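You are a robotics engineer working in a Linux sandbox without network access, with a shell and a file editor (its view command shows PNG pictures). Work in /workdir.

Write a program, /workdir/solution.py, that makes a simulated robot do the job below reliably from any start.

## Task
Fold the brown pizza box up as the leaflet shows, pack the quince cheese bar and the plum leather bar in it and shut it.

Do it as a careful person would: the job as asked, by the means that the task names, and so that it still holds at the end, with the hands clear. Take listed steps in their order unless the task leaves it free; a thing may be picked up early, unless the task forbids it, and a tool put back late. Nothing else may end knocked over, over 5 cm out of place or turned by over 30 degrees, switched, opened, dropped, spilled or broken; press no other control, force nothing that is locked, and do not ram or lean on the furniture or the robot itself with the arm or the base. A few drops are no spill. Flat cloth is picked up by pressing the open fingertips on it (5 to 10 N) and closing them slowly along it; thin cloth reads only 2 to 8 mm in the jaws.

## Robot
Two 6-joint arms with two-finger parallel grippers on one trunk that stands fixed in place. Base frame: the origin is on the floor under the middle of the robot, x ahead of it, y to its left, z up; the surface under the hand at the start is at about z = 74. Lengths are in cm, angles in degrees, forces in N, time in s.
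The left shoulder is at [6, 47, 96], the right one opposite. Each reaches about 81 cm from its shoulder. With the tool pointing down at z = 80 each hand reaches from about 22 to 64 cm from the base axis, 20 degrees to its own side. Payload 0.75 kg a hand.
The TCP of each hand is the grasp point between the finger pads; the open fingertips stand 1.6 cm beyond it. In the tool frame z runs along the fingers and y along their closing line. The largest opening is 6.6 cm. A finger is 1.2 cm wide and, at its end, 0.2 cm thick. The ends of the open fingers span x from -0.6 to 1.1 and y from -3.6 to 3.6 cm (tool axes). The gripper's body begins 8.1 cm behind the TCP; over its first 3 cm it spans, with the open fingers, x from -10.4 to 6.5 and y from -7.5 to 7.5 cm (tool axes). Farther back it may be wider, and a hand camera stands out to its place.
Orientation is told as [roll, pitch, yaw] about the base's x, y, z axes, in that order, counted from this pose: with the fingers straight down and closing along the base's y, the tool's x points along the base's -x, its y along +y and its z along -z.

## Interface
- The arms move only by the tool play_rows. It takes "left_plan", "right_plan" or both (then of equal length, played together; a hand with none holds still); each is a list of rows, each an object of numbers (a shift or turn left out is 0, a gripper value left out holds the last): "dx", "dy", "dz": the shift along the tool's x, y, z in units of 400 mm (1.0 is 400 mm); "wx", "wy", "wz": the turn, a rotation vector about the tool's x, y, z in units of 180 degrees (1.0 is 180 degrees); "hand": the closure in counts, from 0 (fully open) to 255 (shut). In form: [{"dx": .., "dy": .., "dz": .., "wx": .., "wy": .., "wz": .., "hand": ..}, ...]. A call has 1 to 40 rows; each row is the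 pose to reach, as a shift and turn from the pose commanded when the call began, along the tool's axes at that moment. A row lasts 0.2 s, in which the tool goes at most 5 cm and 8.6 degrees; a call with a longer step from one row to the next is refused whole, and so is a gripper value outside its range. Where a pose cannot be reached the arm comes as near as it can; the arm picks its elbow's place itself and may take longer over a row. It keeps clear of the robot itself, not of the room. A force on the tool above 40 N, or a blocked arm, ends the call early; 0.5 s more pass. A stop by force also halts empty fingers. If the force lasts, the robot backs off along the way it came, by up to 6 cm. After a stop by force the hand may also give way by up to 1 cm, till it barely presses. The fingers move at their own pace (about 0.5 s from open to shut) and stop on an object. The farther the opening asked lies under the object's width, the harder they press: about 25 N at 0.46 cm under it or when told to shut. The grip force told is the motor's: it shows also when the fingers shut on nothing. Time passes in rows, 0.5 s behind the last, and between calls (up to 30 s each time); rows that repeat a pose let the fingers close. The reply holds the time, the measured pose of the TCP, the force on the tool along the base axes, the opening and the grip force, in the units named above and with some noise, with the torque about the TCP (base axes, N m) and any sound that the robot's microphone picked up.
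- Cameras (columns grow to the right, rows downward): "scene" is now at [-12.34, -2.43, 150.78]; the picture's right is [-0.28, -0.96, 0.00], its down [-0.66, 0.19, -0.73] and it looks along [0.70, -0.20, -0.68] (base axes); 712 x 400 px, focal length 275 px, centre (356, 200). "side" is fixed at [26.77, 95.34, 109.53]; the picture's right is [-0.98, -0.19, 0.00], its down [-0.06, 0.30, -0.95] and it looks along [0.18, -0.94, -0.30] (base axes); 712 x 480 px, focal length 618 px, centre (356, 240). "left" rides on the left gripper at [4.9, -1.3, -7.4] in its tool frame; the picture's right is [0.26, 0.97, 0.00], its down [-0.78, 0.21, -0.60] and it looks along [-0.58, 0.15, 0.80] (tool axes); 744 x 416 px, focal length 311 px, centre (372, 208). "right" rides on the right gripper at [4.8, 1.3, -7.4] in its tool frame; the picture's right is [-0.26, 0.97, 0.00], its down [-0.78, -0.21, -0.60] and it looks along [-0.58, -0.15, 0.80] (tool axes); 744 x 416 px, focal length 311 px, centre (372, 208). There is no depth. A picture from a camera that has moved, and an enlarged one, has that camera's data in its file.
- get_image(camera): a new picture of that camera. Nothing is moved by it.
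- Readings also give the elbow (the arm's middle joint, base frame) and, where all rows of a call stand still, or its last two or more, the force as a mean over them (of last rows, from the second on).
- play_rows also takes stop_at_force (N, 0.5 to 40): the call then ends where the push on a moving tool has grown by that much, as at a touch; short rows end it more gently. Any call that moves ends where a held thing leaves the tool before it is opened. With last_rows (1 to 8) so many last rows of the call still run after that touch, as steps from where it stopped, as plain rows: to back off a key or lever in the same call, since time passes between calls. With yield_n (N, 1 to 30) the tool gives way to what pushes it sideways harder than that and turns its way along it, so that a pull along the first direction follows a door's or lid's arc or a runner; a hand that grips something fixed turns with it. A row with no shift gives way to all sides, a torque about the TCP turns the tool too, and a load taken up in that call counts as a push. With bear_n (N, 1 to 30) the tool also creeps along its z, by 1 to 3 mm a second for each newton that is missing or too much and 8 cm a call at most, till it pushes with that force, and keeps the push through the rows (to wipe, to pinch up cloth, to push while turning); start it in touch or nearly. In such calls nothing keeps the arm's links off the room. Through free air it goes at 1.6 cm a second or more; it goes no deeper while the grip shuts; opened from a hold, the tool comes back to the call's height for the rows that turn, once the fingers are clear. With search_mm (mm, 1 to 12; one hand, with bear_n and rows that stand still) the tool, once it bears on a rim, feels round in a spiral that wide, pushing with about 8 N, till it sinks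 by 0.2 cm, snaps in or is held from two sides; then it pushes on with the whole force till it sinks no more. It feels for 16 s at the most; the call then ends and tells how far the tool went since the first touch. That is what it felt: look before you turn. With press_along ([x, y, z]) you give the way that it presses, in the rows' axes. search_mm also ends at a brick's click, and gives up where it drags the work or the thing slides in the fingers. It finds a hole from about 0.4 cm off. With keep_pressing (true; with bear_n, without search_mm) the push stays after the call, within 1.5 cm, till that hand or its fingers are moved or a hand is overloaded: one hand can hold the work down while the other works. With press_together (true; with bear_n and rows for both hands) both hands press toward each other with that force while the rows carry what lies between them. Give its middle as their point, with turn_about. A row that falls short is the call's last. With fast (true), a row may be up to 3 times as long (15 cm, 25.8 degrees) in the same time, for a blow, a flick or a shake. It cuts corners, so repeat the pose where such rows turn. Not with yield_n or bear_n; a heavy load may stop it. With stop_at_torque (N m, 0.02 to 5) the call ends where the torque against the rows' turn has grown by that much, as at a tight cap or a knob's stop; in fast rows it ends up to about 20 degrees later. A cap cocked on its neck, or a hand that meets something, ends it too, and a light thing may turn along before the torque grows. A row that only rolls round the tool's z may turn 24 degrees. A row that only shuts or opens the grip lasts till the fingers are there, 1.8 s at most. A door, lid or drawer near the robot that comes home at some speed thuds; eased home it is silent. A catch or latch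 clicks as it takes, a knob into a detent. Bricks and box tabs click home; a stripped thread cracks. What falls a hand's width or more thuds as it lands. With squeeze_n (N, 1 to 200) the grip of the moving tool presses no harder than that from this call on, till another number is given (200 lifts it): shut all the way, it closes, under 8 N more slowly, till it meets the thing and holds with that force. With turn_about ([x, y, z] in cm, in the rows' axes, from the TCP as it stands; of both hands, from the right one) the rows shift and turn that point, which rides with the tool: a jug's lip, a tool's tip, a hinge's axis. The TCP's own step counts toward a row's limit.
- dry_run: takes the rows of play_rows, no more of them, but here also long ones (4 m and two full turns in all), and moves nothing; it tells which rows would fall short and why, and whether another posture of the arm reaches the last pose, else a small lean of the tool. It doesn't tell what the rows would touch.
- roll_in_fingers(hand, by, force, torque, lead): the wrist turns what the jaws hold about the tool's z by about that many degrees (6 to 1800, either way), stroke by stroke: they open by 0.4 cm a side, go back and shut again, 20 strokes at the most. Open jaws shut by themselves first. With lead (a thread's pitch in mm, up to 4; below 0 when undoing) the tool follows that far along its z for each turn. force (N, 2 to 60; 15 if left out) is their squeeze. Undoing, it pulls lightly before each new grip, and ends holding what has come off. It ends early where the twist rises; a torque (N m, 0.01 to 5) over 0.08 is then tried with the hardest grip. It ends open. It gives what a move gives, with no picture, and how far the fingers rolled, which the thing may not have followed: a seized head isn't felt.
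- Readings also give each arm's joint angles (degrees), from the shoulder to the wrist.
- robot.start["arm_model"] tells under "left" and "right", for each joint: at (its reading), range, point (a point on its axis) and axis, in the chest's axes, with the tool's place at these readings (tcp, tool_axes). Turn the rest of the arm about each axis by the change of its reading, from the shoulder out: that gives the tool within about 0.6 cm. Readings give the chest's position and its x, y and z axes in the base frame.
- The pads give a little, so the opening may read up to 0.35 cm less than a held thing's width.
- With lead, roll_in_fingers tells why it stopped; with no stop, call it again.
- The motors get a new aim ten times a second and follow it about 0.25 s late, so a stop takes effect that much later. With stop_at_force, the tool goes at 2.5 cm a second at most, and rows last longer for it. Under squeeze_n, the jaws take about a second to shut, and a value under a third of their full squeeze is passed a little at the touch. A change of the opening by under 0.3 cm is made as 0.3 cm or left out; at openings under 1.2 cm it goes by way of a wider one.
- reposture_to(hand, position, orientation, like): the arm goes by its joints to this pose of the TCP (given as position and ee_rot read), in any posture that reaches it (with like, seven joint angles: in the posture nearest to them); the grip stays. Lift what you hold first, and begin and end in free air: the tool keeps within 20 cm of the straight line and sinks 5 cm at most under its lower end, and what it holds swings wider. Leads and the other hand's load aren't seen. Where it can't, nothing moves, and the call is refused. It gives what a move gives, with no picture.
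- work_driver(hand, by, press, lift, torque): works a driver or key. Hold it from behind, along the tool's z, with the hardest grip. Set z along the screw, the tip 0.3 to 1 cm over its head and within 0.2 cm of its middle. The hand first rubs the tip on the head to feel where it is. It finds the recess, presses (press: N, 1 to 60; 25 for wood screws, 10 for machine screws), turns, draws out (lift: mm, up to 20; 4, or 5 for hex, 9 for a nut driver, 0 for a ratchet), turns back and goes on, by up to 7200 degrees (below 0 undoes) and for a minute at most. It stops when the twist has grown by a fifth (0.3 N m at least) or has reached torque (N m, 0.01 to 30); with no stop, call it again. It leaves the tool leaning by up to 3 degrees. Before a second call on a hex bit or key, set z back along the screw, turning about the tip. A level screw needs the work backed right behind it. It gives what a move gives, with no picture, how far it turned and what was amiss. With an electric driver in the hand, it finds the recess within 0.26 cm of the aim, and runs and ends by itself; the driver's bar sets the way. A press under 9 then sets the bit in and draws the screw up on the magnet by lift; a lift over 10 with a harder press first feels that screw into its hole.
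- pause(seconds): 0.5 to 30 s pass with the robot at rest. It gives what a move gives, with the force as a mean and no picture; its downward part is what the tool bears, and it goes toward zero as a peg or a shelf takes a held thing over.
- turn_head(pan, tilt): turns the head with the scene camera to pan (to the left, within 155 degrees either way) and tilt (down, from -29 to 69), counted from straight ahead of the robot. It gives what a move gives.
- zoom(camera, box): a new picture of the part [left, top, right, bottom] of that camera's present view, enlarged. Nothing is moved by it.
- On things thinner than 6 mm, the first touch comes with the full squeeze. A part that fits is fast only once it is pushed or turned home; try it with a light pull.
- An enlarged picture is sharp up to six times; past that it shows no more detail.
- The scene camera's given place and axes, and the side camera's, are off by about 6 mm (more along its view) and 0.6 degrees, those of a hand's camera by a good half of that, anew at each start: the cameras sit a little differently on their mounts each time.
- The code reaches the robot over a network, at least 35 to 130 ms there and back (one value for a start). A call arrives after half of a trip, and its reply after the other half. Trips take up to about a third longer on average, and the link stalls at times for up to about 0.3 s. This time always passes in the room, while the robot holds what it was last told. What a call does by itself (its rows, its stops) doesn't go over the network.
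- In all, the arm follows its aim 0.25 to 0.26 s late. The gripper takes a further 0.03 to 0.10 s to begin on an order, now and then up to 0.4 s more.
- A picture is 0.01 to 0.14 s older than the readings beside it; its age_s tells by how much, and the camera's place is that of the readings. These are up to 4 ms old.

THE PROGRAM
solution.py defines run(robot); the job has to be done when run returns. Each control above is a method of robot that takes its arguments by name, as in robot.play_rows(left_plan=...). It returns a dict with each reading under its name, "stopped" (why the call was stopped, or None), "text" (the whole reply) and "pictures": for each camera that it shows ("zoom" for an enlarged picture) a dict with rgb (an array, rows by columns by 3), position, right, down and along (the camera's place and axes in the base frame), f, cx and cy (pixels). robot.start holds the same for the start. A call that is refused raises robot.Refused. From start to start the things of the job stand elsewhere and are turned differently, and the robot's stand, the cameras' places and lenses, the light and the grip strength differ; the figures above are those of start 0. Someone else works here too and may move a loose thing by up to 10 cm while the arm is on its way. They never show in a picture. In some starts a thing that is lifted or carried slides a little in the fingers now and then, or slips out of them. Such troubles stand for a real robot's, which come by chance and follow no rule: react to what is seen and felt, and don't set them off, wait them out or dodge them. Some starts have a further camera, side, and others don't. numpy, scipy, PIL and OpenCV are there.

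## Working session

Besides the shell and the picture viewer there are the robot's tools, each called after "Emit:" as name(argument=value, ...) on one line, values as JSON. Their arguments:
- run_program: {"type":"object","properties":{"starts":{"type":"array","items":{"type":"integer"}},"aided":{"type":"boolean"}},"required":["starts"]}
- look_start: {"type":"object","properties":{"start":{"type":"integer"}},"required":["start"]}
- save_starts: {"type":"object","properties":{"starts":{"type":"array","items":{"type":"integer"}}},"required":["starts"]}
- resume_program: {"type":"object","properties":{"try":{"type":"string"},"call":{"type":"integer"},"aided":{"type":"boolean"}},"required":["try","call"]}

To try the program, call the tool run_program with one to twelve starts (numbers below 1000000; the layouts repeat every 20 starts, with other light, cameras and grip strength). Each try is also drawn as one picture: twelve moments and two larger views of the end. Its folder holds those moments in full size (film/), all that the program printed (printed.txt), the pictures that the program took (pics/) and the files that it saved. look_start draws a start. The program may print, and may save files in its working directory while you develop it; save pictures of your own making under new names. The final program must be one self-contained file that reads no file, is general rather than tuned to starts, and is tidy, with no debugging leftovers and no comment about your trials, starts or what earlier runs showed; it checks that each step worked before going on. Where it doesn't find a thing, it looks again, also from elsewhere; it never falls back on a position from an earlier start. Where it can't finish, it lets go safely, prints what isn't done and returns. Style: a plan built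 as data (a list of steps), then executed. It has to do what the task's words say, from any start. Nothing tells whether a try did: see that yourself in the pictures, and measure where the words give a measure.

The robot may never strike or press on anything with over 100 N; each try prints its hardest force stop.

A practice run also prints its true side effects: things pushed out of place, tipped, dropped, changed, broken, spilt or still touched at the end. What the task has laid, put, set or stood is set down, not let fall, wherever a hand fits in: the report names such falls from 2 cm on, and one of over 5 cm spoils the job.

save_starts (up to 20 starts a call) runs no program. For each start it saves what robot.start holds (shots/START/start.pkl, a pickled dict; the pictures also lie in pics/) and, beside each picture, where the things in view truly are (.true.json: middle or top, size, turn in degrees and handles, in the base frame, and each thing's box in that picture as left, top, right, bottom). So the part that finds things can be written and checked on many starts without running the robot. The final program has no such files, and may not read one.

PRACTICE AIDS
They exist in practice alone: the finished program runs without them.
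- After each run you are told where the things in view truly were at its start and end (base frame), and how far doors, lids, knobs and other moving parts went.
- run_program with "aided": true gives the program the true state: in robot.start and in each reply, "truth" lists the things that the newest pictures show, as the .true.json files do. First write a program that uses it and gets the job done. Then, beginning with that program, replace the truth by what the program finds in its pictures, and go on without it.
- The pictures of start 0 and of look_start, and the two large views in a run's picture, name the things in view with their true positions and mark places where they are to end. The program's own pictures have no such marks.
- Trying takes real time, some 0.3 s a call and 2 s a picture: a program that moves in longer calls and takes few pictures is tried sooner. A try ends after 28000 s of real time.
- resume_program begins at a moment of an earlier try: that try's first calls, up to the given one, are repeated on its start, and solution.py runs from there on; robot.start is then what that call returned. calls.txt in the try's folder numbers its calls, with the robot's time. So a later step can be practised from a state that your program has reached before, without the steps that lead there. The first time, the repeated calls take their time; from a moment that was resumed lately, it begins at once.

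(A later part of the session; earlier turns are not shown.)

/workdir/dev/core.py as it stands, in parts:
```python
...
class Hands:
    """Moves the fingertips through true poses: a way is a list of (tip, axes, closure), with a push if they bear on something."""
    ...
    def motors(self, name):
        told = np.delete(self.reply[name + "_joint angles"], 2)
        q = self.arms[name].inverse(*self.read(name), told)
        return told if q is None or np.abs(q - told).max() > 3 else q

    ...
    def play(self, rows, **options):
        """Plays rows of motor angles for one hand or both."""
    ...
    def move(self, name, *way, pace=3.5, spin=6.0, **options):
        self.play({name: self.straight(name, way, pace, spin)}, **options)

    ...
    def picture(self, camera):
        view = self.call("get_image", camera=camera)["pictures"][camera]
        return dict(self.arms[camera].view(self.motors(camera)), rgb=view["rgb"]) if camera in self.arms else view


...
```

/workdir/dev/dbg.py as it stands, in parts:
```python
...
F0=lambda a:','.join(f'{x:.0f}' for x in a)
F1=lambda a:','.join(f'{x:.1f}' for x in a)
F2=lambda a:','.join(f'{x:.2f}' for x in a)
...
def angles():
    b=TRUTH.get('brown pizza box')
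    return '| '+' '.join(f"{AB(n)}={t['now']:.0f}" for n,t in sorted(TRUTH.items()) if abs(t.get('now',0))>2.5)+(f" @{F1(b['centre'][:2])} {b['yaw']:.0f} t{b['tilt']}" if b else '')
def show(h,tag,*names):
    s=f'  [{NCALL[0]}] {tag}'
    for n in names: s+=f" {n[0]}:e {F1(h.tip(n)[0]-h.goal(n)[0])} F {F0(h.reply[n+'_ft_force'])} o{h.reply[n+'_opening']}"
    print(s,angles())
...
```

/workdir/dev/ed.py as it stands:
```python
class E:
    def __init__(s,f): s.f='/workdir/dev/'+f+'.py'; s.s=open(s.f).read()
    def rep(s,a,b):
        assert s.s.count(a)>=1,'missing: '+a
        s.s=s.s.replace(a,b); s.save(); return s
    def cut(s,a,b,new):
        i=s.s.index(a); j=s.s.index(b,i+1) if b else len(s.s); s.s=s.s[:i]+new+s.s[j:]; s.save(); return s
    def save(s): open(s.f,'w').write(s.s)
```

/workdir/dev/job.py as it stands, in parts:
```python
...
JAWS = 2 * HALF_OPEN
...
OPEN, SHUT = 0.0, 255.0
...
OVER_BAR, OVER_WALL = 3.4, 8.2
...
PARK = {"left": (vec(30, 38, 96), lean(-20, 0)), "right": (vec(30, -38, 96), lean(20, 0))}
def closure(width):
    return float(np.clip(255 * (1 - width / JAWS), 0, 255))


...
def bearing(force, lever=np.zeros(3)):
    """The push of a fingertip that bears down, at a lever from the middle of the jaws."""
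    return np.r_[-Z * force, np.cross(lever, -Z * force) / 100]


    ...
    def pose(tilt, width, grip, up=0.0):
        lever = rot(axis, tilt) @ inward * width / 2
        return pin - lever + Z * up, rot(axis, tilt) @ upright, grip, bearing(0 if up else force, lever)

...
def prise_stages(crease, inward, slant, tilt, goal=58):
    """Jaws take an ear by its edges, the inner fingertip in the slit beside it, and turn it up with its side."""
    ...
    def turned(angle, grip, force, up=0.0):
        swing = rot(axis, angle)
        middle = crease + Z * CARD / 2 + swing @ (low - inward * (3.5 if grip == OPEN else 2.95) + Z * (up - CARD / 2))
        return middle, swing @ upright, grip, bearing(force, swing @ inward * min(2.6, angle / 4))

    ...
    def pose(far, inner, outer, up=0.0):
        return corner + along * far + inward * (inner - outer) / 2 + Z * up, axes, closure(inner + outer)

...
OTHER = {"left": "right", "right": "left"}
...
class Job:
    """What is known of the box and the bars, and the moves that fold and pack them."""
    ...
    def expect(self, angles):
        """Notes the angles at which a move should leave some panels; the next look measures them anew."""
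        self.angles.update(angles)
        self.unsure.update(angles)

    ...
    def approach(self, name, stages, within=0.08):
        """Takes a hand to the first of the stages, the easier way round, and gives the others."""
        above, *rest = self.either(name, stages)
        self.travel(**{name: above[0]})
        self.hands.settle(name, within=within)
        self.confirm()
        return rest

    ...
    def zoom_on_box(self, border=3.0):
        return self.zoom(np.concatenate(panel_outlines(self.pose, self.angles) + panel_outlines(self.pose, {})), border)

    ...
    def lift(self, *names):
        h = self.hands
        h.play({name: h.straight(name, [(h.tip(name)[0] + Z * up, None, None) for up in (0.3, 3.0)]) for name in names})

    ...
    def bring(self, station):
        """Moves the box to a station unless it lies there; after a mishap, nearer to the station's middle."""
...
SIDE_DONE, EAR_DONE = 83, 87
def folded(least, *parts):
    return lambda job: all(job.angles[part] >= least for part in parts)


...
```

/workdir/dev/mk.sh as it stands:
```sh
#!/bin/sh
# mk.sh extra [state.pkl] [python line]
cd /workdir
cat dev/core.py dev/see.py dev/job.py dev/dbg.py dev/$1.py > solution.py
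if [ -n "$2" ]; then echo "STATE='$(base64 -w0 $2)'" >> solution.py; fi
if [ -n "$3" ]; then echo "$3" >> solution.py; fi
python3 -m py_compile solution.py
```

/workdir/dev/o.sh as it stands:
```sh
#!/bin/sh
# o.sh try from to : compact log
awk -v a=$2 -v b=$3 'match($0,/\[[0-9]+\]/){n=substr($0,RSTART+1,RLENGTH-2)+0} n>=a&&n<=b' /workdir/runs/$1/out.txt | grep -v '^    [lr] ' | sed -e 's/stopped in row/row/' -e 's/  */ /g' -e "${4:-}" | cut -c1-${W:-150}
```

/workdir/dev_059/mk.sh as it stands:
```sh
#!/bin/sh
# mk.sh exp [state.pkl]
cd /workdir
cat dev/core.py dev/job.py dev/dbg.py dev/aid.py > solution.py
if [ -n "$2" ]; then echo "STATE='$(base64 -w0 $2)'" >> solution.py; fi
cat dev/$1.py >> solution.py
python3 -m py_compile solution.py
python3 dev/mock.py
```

Emit:
resume_program(try="062_start3", call=252, aided=true)

```text
start 3: the program ran to its end; ended at 725 s after 164 calls; force stops 3, the hardest at 53 N; side effects: none; picture: runs/064_start3/film.png
truly, at the start (base frame, cm): brown pizza box middle [32.0, 10.5, 74.1], turned -17.0 degrees; quince cheese bar middle [27.5, -15.1, 74.8], turned -73.0 degrees; brown pizza box inside top [32.0, 10.7, 74.3], turned -17.0 degrees; plum leather bar middle [37.1, -25.4, 74.8], turned -176.0 degrees; brown pizza box back wall middle [35.4, 21.6, 74.1], turned to -0.0 degrees (shut 90.0, open 0.0); brown pizza box right side middle [42.6, 7.3, 74.1], turned to -0.0 degrees (shut 90.0, open 0.0); brown pizza box left side middle [21.4, 13.7, 74.1], turned to -0.0 degrees (shut 90.0, open 0.0); brown pizza box right back ear middle [45.8, 18.0, 74.1], turned to 0.0 degrees (shut 90.0, open 0.0); brown pizza box left back ear middle [24.7, 24.5, 74.1], turned to 0.0 degrees (shut 90.0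, open 0.0); brown pizza box front wall middle [28.6, -0.6, 74.1], turned to -0.0 degrees (shut 90.0, open 0.0); brown pizza box right front ear middle [39.2, -3.5, 74.1], turned to -0.0 degrees (shut 90.0, open 0.0); brown pizza box inner wall middle [26.7, -6.7, 74.1], turned to -0.0 degrees (shut 90.0, open 0.0); brown pizza box wall top middle [27.6, -3.7, 74.1], turned to -0.0 degrees (shut 90.0, open 0.0); brown pizza box left front ear middle [18.1, 3.0, 74.1], turned to -0.0 degrees (shut 90.0, open 0.0); brown pizza box lid middle [38.6, 32.1, 74.1], turned to 0.0 degrees (shut 90.0, open 0.0); pizza box leaflet middle [61.9, 8.3, 87.3], turned -87.0 degrees
truly, at the end (base frame, cm): brown pizza box middle [39.3, -3.0, 74.2], turned 8.0 degrees; quince cheese bar middle [56.1, -24.3, 74.8], turned 179.0 degrees; brown pizza box inside top [39.2, -2.8, 74.3], turned 8.0 degrees; plum leather bar middle [48.2, -34.9, 74.8], turned 179.0 degrees; brown pizza box lid flap middle [34.8, 30.0, 74.2], turned to 0.4 degrees (shut 90.0, open 0.0); brown pizza box left front ear middle [32.2, -15.3, 77.0], turned to 0.1 degrees (shut 90.0, open 0.0); brown pizza box lid middle [36.2, 19.5, 74.1], turned to -0.0 degrees (shut 90.0, open 0.0); brown pizza box left lid wing middle [26.5, 18.5, 75.1], turned to 23.5 degrees (shut 90.0, open 0.0); brown pizza box inner wall middle [41.7, -20.8, 74.2], turned to 0.0 degrees (shut 90.0, open 0.0); brown pizza box right lid wing middle [46.0, 21.2, 74.2], turned to 0.7 degrees (shut 90.0, open 0.0); brown pizza box wall top middle [41.2, -17.6, 74.2], turned to 0.1 degrees (shut 90.0, open 0.0); brown pizza box front wall middle [40.8, -14.4, 74.2], turned to 0.0 degrees (shut 90.0, open 0.0); brown pizza box left back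 ear middle [29.2, 7.0, 77.0], turned to 0.1 degrees (shut 90.0, open 0.0); brown pizza box right front ear middle [49.8, -12.8, 77.0], turned to -12.9 degrees (shut 90.0, open 0.0); brown pizza box back wall middle [37.7, 8.5, 74.1], turned to -0.0 degrees (shut 90.0, open 0.0); brown pizza box right back ear middle [47.0, 9.3, 76.9], turned to -17.4 degrees (shut 90.0, open 0.0)
truly, parts that move: brown pizza box back wall turns from 90 (shut) to 0 (open) degrees: -0 at the start, -0.3 to 2.7 on the way, -0 at the end; brown pizza box right side turns from 90 (shut) to 0 (open) degrees: -0 at the start, -0 to 87.8 on the way, 83.9 at the end; brown pizza box left side turns from 90 (shut) to 0 (open) degrees: -0 at the start, -0 to 141.5 on the way, 80.2 at the end; brown pizza box right back ear turns from 90 (shut) to 0 (open) degrees: 0 at the start, -17.9 to 0 on the way, -17.4 at the end; brown pizza box left back ear turns from 90 (shut) to 0 (open) degrees: 0 at the start, -13.8 to 0.9 on the way, 0.1 at the end; brown pizza box front wall turns from 90 (shut) to 0 (open) degrees: -0 at the start, -4.7 to 0.7 on the way, 0 at the end; brown pizza box right front ear turns from 90 (shut) to 0 (open) degrees: -0 at the start, -17.7 to -0 on the way, -12.9 at the end; brown pizza box inner wall turns from 90 (shut) to 0 (open) degrees: -0 at the start, -0.1 to 0.6 on the way, 0 at the end
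[276] Could not fold the near side up at this go: stopped in row 4 (right hand): the force on the tool passed its limit at 40 N (the rea
[290] Could not fold the near side up at this go: the box has been moved
[323] Could not fold the near side up at this go: stopped in row 4 (right hand): the force on the tool passed its limit at 40 N (the rea
[388] Could not fold the near side up at this go: stopped in row 2 (right hand): the force on the tool passed its limit at 53 N (the rea
[416] STOP
```

```bash
cd /workdir; W=190 sh dev/o.sh 064_start3 252 420 's/FBE=-1[0-9] FFE=-1[0-9] //'
```

```text
== [252] fold the near side up t=431 | @32.9,1.8 5 t0
 [259] dragged l:e -0.2,0.4,0.0 F -12,15,24 o6.6 r:e 0.4,-0.5,-0.0 F -13,-1,15 o6.6 | FaS=88 @38.3,-3.0 8 t0
 [263] look 38.2,-2.8,8.1 err 0.1,0.1,0.1 mis 0.001 
 [272] bite r:e -0.4,-0.2,-0.1 F -5,-4,13 o5.15 | FaS=87 @38.3,-3.1 7 t0
 [273] fold 0.26,-0.60,-0.28 q 46,27,120,35,29,92 r:e -0.3,-0.2,-0.0 F -8,-6,16 o5.13 | FaS=87 NS=4 @38.3,-3.1 7 t0
 [274] fold 0.23,-0.74,-0.45 q 44,30,115,33,39,96 r:e -0.4,-0.2,-0.0 F -9,-5,16 o5.13 | FaS=87 NS=11 @38.2,-3.0 8 t0
 [275] fold 0.20,-0.62,-0.14 q 41,33,109,31,49,99 r:e -0.1,-0.3,-0.1 F -7,-2,12 o5.11 | FaS=87 NS=18 @38.0,-3.0 9 t0
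 [276] TEXT row 4 (right hand): the force on the tool passed its limit at 40 N (the readings are from
Could not fold the near side up at this go: row 4 (right hand): the force on the tool passed its limit at 40 N (the readings are from after the stop); the commanded pose is now the measured 
 [281] look 36.8,-4.7,21.8 err 0.1,1.0,-1.2 mis 0.008 BW=0(3) FaS=73(87) FFE=-4(-13) NS=53(8)
 [282] look 38.8,-5.4,25.9 err 2.2,0.3,2.8 mis 0.027 BW=0(3) FFE=-9(-13) NS=37(8)
 [283] look 36.8,-4.7,21.8 err 0.1,1.0,-1.2 mis 0.007 BW=0(3) FaS=73(87) FFE=-4(-13) NS=53(8)
 [284] look 37.7,-5.3,21.9 err 1.1,0.5,-1.1 mis 0.021 FW=6(1) WT=33(1) IW=6(0) BW=1 L=5(2) LF=8(0) FaS=82(87) FFE=-3(-13) FBE=-14(-18) FLW=95(0) NS=47(8) NFE=1 NBE=6(1) NLW=42(1)
 [285] look 37.0,-4.9,21.9 err 0.3,0.9,-1.1 mis 0.019 FW=22(1) WT=9(1) IW=9(0) BW=2 L=5(2) LF=9(0) FaS=75(87) FFE=-7(-13) FBE=-13(-18) FLW=92(0) NS=51(8) NFE=0 NBE=8(1) NLW=-8(1)
== [285] fold the near side up t=477 | BW=3 FaS=87 NS=8 @36.8,-5.8 25 t18
 [290] confirm -0.4,-0.1,-1.3 21 -0.4,-1.3,-5.9 55
Could not fold the near side up at this go: the box has been moved
 [295] look 37.6,-5.5,17.9 err -0.1,0.0,-0.0 mis 0.021 FW=14(-0) FLW=77(0) NS=35(7) NBE=-5(1) NLW=-13(24)
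 [296] look 37.5,-5.5,17.9 err -0.1,0.0,-0.0 mis 0.021 FW=14(-0) FLW=77(0) NS=36(7) NBE=-3(1) NLW=-13(24)
 [297] look 37.5,-5.5,17.7 err -0.2,0.0,-0.2 mis 0.019 FW=14(-0) FLW=77(0) NS=33(7) NBE=-4(1) NLW=-13(24)
 [298] look 37.6,-5.5,18.0 err -0.0,0.1,0.1 mis 0.000 FW=1 WT=-1 IW=0 BW=1 L=-1 LF=1 FaS=88 FFE=-13 FBE=-17 FLW=1 NS=9 NFE=2 NBE=-4(1) NLW=23
== [298] fold the near side up t=505 | FaS=87 NLW=24 NS=7 @37.8,-5.6 18 t0
 [305] dragged l:e -0.3,-0.2,0.1 F -13,1,14 o6.6 r:e -0.3,0.3,-0.0 F 12,4,-3 o6.6 | FaS=87 NLW=24 NS=7 @38.8,-4.1 10 t0
 [309] look 38.6,-3.9,10.0 err -0.0,0.1,0.1 mis 0.000 
 [318] bite r:e -0.5,-0.0,-0.0 F -3,-4,20 o5.08 | FaS=87 NLW=24 NS=8 @38.6,-4.1 9 t0
 [319] fold 0.28,-0.64,-0.32 q 43,27,121,36,29,87 r:e -0.3,-0.0,-0.0 F -10,-7,18 o5.11 | FaS=87 NLW=24 NS=12 @38.5,-4.0 10 t0
 [320] fold 0.48,-0.63,-0.27 q 41,30,115,32,40,92 r:e -0.3,-0.0,-0.1 F -8,-5,15 o5.11 | FaS=87 NLW=24 NS=19 @38.4,-3.9 10 t0
 [321] fold 0.45,-0.68,-0.33 q 39,33,109,31,50,95 r:e -0.3,-0.0,-0.1 F -10,-5,17 o5.11 | FaS=87 NLW=24 NS=27 @38.4,-3.9 10 t0
 [322] fold 0.48,-0.59,-0.39 q 38,37,103,30,60,97 r:e -0.3,-0.0,-0.1 F -11,-7,19 o5.11 | FaS=87 NLW=24 NS=35 @38.4,-3.9 10 t0
 [323] TEXT row 4 (right hand): the force on the tool passed its limit at 40 N (the readings are from
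Could not fold the near side up at this go: row 4 (right hand): the force on the tool passed its limit at 40 N (the readings are from after the stop); the commanded pose is now the measured 
 [328] look 38.2,-6.6,19.5 err -0.0,0.1,0.1 mis 0.000 NS=15 NFE=2(-0)
 [329] look 38.2,-6.6,19.6 err -0.0,0.1,0.1 mis 0.000 NS=15 NFE=2(-0) NLW=21(24)
== [329] fold the near side up t=559 | FaS=87 NLW=24 NS=14 @38.3,-6.8 19 t0
 [336] dragged l:e 0.1,0.0,0.0 F -10,1,12 o6.6 r:e -0.4,0.2,-0.0 F 12,3,-2 o6.6 | FaS=84 NLW=24 NS=14 @38.5,-3.7 10 t0
 [340] look 38.4,-3.4,9.9 err -0.0,0.1,0.1 mis 0.001 NFE=2(-0)
 [349] bite r:e -0.2,-0.3,-0.0 F -4,-6,19 o5.96 | FaS=84 NLW=24 NS=15 @38.4,-3.7 10 t0
 [350] fold r:e -0.1,-0.3,-0.1 F -14,-6,30 o5.57 | FaS=84 NLW=24 NS=65 @38.5,-3.7 10 t0
 [353] look 39.2,-3.9,5.7 err -0.0,0.1,-0.1 mis 0.001 NS=31 NFE=2(-1)
== [353] fold the near side up t=604 | FaS=84 NLW=24 NS=30 @39.4,-4.1 5 t0
 [362] bite r:e -0.1,-0.4,-0.0 F -5,-6,16 o5.89 | FaS=84 NLW=24 NS=31 @39.3,-4.1 5 t0
 [363] fold r:e -0.2,-0.5,-0.4 F -14,-4,28 o4.12 | FaS=84 NLW=24 NS=93 @39.3,-4.2 5 t0
 [366] look 39.9,-4.1,2.3 err -0.0,0.1,0.1 mis 0.001 NS=46 NFE=2(-1)
== [366] fold the near side up t=632 | FaS=84 NLW=24 NS=45 @40.1,-4.2 2 t0
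 [373] dragged l:e -0.1,0.6,0.0 F 10,-3,2 o6.55 r:e 0.1,0.1,-0.0 F -6,-9,10 o6.6 | FaS=84 NLW=24 NS=45 @38.7,-3.1 6 t0
 [377] look 38.4,-2.9,6.9 err -0.0,0.1,0.1 mis 0.001 NFE=2(-1)
 [385] bite r:e 0.1,-0.2,-0.1 F -4,-4,12 o5.45 | FaS=84 NLW=24 NS=51 @38.5,-3.2 7 t0
 [387] fold r:e 0.1,-0.3,-0.3 F -14,-5,28 o1.89 | FaS=84 NLW=24 NS=128 @38.5,-3.2 7 t0
 [388] TEXT row 2 (right hand): the force on the tool passed its limit at 53 N (the readings are from
Could not fold the near side up at this go: row 2 (right hand): the force on the tool passed its limit at 53 N (the readings are from after the stop); the commanded pose is now the measured 
 [393] look 42.1,-3.7,8.0 err -0.0,0.1,0.1 mis 0.002 NS=71(68)
 [394] look 42.1,-3.7,8.0 err -0.0,0.1,0.1 mis 0.002 NS=71(68)
== [394] fold the near side up t=679 | FaS=84 NLW=24 NS=68 @42.3,-3.8 8 t0
 [401] dragged l:e -0.2,0.7,0.1 F 10,-4,3 o6.55 r:e -0.4,-0.1,-0.1 F 13,3,1 o6.6 | FaS=84 NLW=24 NS=68 @38.9,-3.1 7 t0
 [405] look 38.5,-2.9,7.6 err -0.0,0.1,0.1 mis 0.002 
 [411] bite r:e -0.1,-0.3,-0.0 F -1,-2,16 o5.31 | FaS=84 NLW=24 NS=71 @38.5,-3.2 7 t0
 [413] fold r:e -0.6,-0.4,0.1 F -15,-10,27 o2.3 | FaS=84 NBE=-14 NFE=-14 NLW=24 NS=142 @38.5,-3.2 7 t0
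 [416] look 39.1,-2.8,8.1 err -0.0,0.1,0.1 mis 0.001 NS=84(80)
== [416] turn the back ears in t=725 | FaS=84 NLW=24 NS=80 @39.3,-3.0 8 t0
STOP
```

View /workdir/runs/064_start3/film.png

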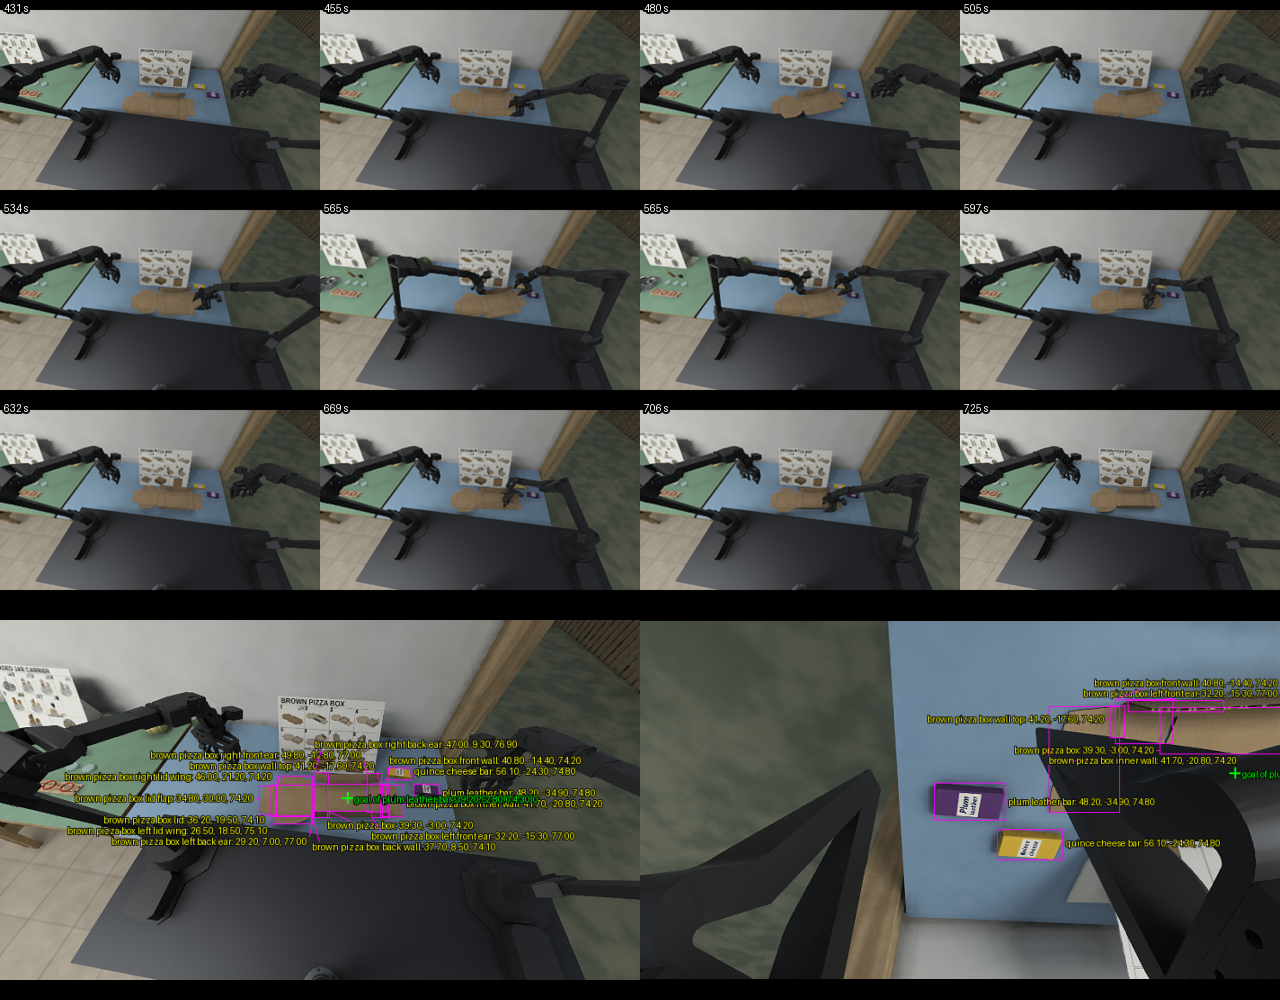

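```bash
cd /workdir; python3 - <<'E'
import sys; sys.path.insert(0,'/workdir/dev')
from ed import E
E('job').rep("""                for k in range(0, len(fold), 4):
                    h.move(name, *fold[k:k+4], spin=3)
                    show(h, "fold "+F2(h.reply[name+'_wrist_torque'])+' q '+F0(h.motors(name)), name)
""","""                h.move(name, *fold, spin=3)
                show(h, "fold", name)
""")
E('dbg').rep("    return r\nHands.call=call","""    if control=='play_rows' and r['stopped'] and 'left the' not in r['stopped']: show(s,'at stop',*[n for n in PARK if n+'_plan' in k])
    return r
Hands.call=call""")
E
cat > dev/x1.py <<'E'
def prise(self, name, crease, inward, slant):
    h = self.hands
    press, bite, fold, leave = self.approach(name, prise_stages(crease, inward, slant, -1.5))
    h.move(name, *press, pace=0.3); h.move(name, *bite, squeeze_n=20); show(h, "bite", name)
    h.move(name, *fold[:11], spin=3)
    try:
        for k in range(11,24):
            h.move(name, fold[k], spin=3)
            show(h, f"fold{k} "+F2(h.reply[name+'_wrist_torque'])+' dq '+F1(h.motors(name)-h.arms[name].aim), name)
            if k in(12,14,15,16): h.picture(name)
    except Failed: pass
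    h.picture(name); self.zoom_on_box(8)
    if 'side' in h.robot.start.get('pictures',{}): h.picture('side')
    raise SystemExit
Job.prise=prise
E
sh dev/mk.sh x1 runs/062_start3/state_252.pkl
```

```text
(no output)
```

Emit:
resume_program(try="062_start3", call=252, aided=true)

```text
start 3: the program ran to its end; ended at 477 s after 40 calls; force stops 0; side effects: sweets box front is still touched; sweets box left front ear is still touched; picture: runs/065_start3/film.png
truly, at the start (base frame, cm): brown pizza box middle [32.0, 10.5, 74.1], turned -17.0 degrees; quince cheese bar middle [27.5, -15.1, 74.8], turned -73.0 degrees; brown pizza box inside top [32.0, 10.7, 74.3], turned -17.0 degrees; plum leather bar middle [37.1, -25.4, 74.8], turned -176.0 degrees; brown pizza box back wall middle [35.4, 21.6, 74.1], turned to -0.0 degrees (shut 90.0, open 0.0); brown pizza box right side middle [42.6, 7.3, 74.1], turned to -0.0 degrees (shut 90.0, open 0.0); brown pizza box left side middle [21.4, 13.7, 74.1], turned to -0.0 degrees (shut 90.0, open 0.0); brown pizza box right back ear middle [45.8, 18.0, 74.1], turned to 0.0 degrees (shut 90.0, open 0.0); brown pizza box left back ear middle [24.7, 24.5, 74.1], turned to 0.0 degrees (shut 90.0, open 0.0); brown pizza box front wall middle [28.6, -0.6, 74.1], turned to -0.0 degrees (shut 90.0, open 0.0); brown pizza box right front ear middle [39.2, -3.5, 74.1], turned to -0.0 degrees (shut 90.0, open 0.0); brown pizza box inner wall middle [26.7, -6.7, 74.1], turned to -0.0 degrees (shut 90.0, open 0.0); brown pizza box wall top middle [27.6, -3.7, 74.1], turned to -0.0 degrees (shut 90.0, open 0.0); brown pizza box left front ear middle [18.1, 3.0, 74.1], turned to -0.0 degrees (shut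 90.0, open 0.0); brown pizza box lid middle [38.6, 32.1, 74.1], turned to 0.0 degrees (shut 90.0, open 0.0); pizza box leaflet middle [61.9, 8.3, 87.3], turned -87.0 degrees
truly, at the end (base frame, cm): brown pizza box middle [38.3, -3.0, 74.2], turned 8.0 degrees; quince cheese bar middle [56.1, -24.3, 74.8], turned 179.0 degrees; brown pizza box inside top [38.3, -2.8, 74.3], turned 8.0 degrees; plum leather bar middle [48.2, -34.9, 74.8], turned 179.0 degrees; brown pizza box left front ear middle [29.5, -15.5, 76.0], turned to -2.1 degrees (shut 90.0, open 0.0); brown pizza box front wall middle [39.9, -14.5, 74.1], turned to -0.0 degrees (shut 90.0, open 0.0); brown pizza box wall top middle [40.3, -17.7, 74.1], turned to 0.3 degrees (shut 90.0, open 0.0); brown pizza box left side middle [28.1, -4.3, 76.1], turned to 42.2 degrees (shut 90.0, open 0.0); brown pizza box inner wall middle [40.7, -20.8, 74.2], turned to 0.2 degrees (shut 90.0, open 0.0); brown pizza box right front ear middle [48.9, -12.8, 77.0], turned to -17.7 degrees (shut 90.0, open 0.0); brown pizza box right side middle [46.5, -1.9, 77.1], turned to 87.4 degrees (shut 90.0, open 0.0); brown pizza box left back ear middle [26.7, 6.8, 76.1], turned to 0.9 degrees (shut 90.0, open 0.0); brown pizza box back wall middle [36.8, 8.5, 74.2], turned to -0.0 degrees (shut 90.0, open 0.0); brown pizza box lid flap middle [34.0, 29.9, 74.2], turned to 0.1 degrees (shut 90.0, open 0.0); brown pizza box right back ear middle [46.0, 9.3, 77.0], turned to -17.9 degrees (shut 90.0, open 0.0); brown pizza box lid middle [35.4, 19.5, 74.2], turned to -0.0 degrees (shut 90.0, open 0.0)
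truly, parts that move: brown pizza box back wall turns from 90 (shut) to 0 (open) degrees: -0 at the start, -0 to -0 on the way, -0 at the end; brown pizza box right side turns from 90 (shut) to 0 (open) degrees: -0 at the start, -0 to 87.8 on the way, 87.4 at the end; brown pizza box left side turns from 90 (shut) to 0 (open) degrees: -0 at the start, -0 to 42.2 on the way, 42.2 at the end; brown pizza box right back ear turns from 90 (shut) to 0 (open) degrees: 0 at the start, -17.9 to 0 on the way, -17.9 at the end; brown pizza box left back ear turns from 90 (shut) to 0 (open) degrees: 0 at the start, 0 to 0.9 on the way, 0.9 at the end; brown pizza box front wall turns from 90 (shut) to 0 (open) degrees: -0 at the start, -0 to -0 on the way, -0 at the end; brown pizza box right front ear turns from 90 (shut) to 0 (open) degrees: -0 at the start, -17.7 to -0 on the way, -17.7 at the end; brown pizza box inner wall turns from 90 (shut) to 0 (open) degrees: -0 at the start, -0 to 0.2 on the way, 0.2 at the end
```

```bash
cd /workdir; W=190 sh dev/o.sh 065_start3 268 420 's/| FBE=-1[0-9] FFE=-1[0-9] FaS=8./|/'; ls runs/065_start3/pics | grep png | tail -8; cat runs/062_start3/calls.txt | sed -n 268,272p
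```

```text
 [272] bite r:e -0.4,-0.1,-0.1 F -4,-3,10 o5.15 | @38.4,-3.0 7 t0
 [274] fold11 0.35,-0.62,-0.34 dq 0.8,-0.3,0.2,-1.7,-0.3,-0.1 r:e -0.3,-0.2,-0.1 F -9,-4,14 o5.13 | NS=19 @38.3,-3.0 8 t0
 [275] fold12 0.29,-0.71,-0.27 dq 0.8,-0.4,0.3,-1.7,-0.4,-0.2 r:e -0.3,-0.1,-0.1 F -9,-4,16 o5.13 | NS=21 @38.3,-3.0 8 t0
 [277] fold13 0.20,-0.78,-0.18 dq 0.9,-0.3,0.1,-1.9,-0.3,-0.0 r:e -0.3,-0.2,-0.1 F -10,-4,16 o5.13 | NS=23 @38.3,-3.0 8 t0
 [278] fold14 0.33,-0.66,-0.30 dq 0.8,-0.3,0.2,-1.8,-0.2,-0.2 r:e -0.3,-0.2,-0.1 F -10,-4,16 o5.13 | NS=25 @38.3,-3.0 8 t0
 [280] fold15 0.24,-0.62,-0.31 dq 0.9,-0.4,0.3,-1.8,-0.5,-0.3 r:e -0.3,-0.1,-0.1 F -11,-3,16 o5.13 | NS=27 @38.3,-3.0 8 t0
 [282] fold16 0.40,-0.58,-0.38 dq 1.1,-0.5,0.3,-2.0,-0.7,-0.1 r:e -0.3,-0.1,-0.1 F -11,-4,16 o5.13 | NS=29 @38.3,-3.0 8 t0
 [284] fold17 0.17,-0.71,-0.17 dq 1.0,-0.5,0.3,-2.0,-0.6,-0.2 r:e -0.3,-0.1,-0.1 F -11,-2,17 o5.13 | NS=30 @38.3,-3.0 8 t0
 [285] fold18 0.33,-0.57,-0.37 dq 1.1,-0.5,0.2,-2.2,-0.4,-0.1 r:e -0.4,-0.1,-0.1 F -11,-4,17 o5.13 | NS=32 @38.3,-3.0 8 t0
 [286] fold19 0.32,-0.57,-0.31 dq 1.1,-0.5,0.1,-2.3,-0.4,-0.1 r:e -0.3,-0.2,-0.1 F -12,-3,20 o5.13 | NS=34 @38.3,-3.0 8 t0
 [287] fold20 0.01,-0.70,-0.03 dq 1.1,-0.6,0.3,-2.2,-0.7,-0.4 r:e -0.4,-0.1,-0.1 F -10,-3,19 o5.13 | NS=36 @38.3,-3.0 8 t0
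 [288] fold21 0.11,-0.64,-0.08 dq 1.2,-0.7,0.3,-2.2,-0.7,-0.5 r:e -0.4,-0.1,-0.1 F -11,-3,19 o5.13 | NS=38 @38.3,-3.0 8 t0
 [289] fold22 0.23,-0.60,-0.09 dq 1.2,-0.6,0.2,-2.2,-0.6,-0.5 r:e -0.4,-0.1,-0.1 F -13,-5,21 o5.13 | NS=40 @38.3,-3.0 8 t0
 [290] fold23 0.20,-0.60,-0.12 dq 1.2,-0.6,0.3,-2.2,-0.6,-0.7 r:e -0.4,-0.2,-0.1 F -12,-3,20 o5.13 | NS=42 @38.3,-3.0 8 t0
304_zoom.png
312_zoom.png
318_right.png
321_right.png
323_right.png
325_right.png
333_right.png
334_zoom.png
268 459.3 s play_rows
269 462.6 s play_rows
270 466.3 s play_rows
271 468.5 s play_rows
272 469.2 s play_rows
```

```bash
cd /workdir; python3 - <<'E'
import sys; sys.path.insert(0,'/workdir/dev')
from ed import E
c=E('core')
c.rep('''    def play(self, rows, **options):
        """Plays rows of motor angles for one hand or both."""''','''    def play(self, rows, jolts=0, **options):
        """Plays rows of motor angles for one hand or both; goes on where card slips from the jaws, and after so many stops by force."""''')
c.rep('''            slipped = re.search(r"row (\\d+).*left the tool", reply["stopped"] or "")
''','''            slipped = re.search(r"row (\\d+).*(left the tool" + "|passed its limit" * (jolts > 0) + ")", reply["stopped"] or "")
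            jolts -= "passed its limit" in (reply["stopped"] or "")
''')
j=E('job')
j.rep('''    leave = [pose(shape[-1, 0], w, closure(w)) for w in np.linspace(shape[-1, 1], JAWS, 6)[1:]]
    leave += [pose(shape[-1, 0], JAWS, OPEN, 0.6),''','''    widths = np.r_[np.linspace(shape[-1, 1], JAWS, 7), JAWS]
    leave = [pose(shape[-1, 0], w, closure(before))[:3] + (bearing(force / 2),) for before, w in zip(widths, widths[1:])]
    leave += [pose(shape[-1, 0], JAWS, OPEN, 0.6),''')
j.rep('''            [turned(a, bite, 8) for a in np.r_[0, 1, 2:goal + 1:2.0, goal]],
            [turned(a, bite, 4) for a in np.arange(goal, 23, -4.0)] + [turned(24, OPEN, 0)] * 3
            + [turned(24, OPEN, 0, up) for up in (0.3, 0.6, 1.0, 2.0, 4.0)])''','''            [turned(a, bite, 8) for a in np.r_[0:goal:1.2, goal, goal]] + [turned(a, bite, 4) for a in np.arange(goal, 23, -3.0)],
            [turned(24, OPEN, 0)] * 3 + [turned(24, OPEN, 0, up) for up in (0.3, 0.6, 1.0, 2.0, 4.0)])''')
j.rep('''                h.move(name, *fold, spin=3)
                show(h, "fold", name)
                h.move(name, *leave)
                return
''','''                try:
                    return h.move(name, *fold, spin=3, jolts=2)
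                finally:
                    show(h, "fold", name)
                    h.move(name, *leave, jolts=1)
''')
j.rep('''        h.move(name, *fold, spin=3)
        show(h, "fold", name)
        h.move(name, *leave)
''','''        h.move(name, *fold, spin=3)
        show(h, "fold", name)
        h.move(name, *leave, jolts=1)
''')
j.rep("SLIDES = 47 ","SLIDES = 53 ")
j.rep("self.bring(part if self.angles[part] < 73 else","self.bring(part if self.angles[part] < STEEP else")
j.rep("        elif start < 73:","        elif start < STEEP:")
j.rep("OVER_BAR, OVER_WALL =","STEEP = 63  # from this angle on, a side is pushed over by its top edge\nOVER_BAR, OVER_WALL =")
j.rep("self.expect({part: 76 if slides else start + 13})","self.expect({part: 76 if slides else start + 16})")
j.rep('''            self.lift(OTHER[name])

    def fold_ears''','''            self.lift(OTHER[name])

    def stands(self, part):
        return self.goes[part] > 0 and self.angles[part] >= SIDE_DONE

    def fold_ears''')
j.rep('folded(SIDE_DONE, "far side"), 10)','lambda job: job.stands("far side"), 12)')
j.rep('folded(SIDE_DONE, "near side"), 10)','lambda job: job.stands("near side"), 12)')
E
sh dev/mk.sh plain; export OMP_NUM_THREADS=1 OPENBLAS_NUM_THREADS=1; timeout 500 python3 dev/mock.py 3 10 2>&1 | tail -8
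```

```text
3 plays 535 p [ 48. -35.  90.] q [ 56. -24.  90.] ok
10 plays 534 q [ 32. -44.   0.] q [ 36. -14.   6.] ok
```

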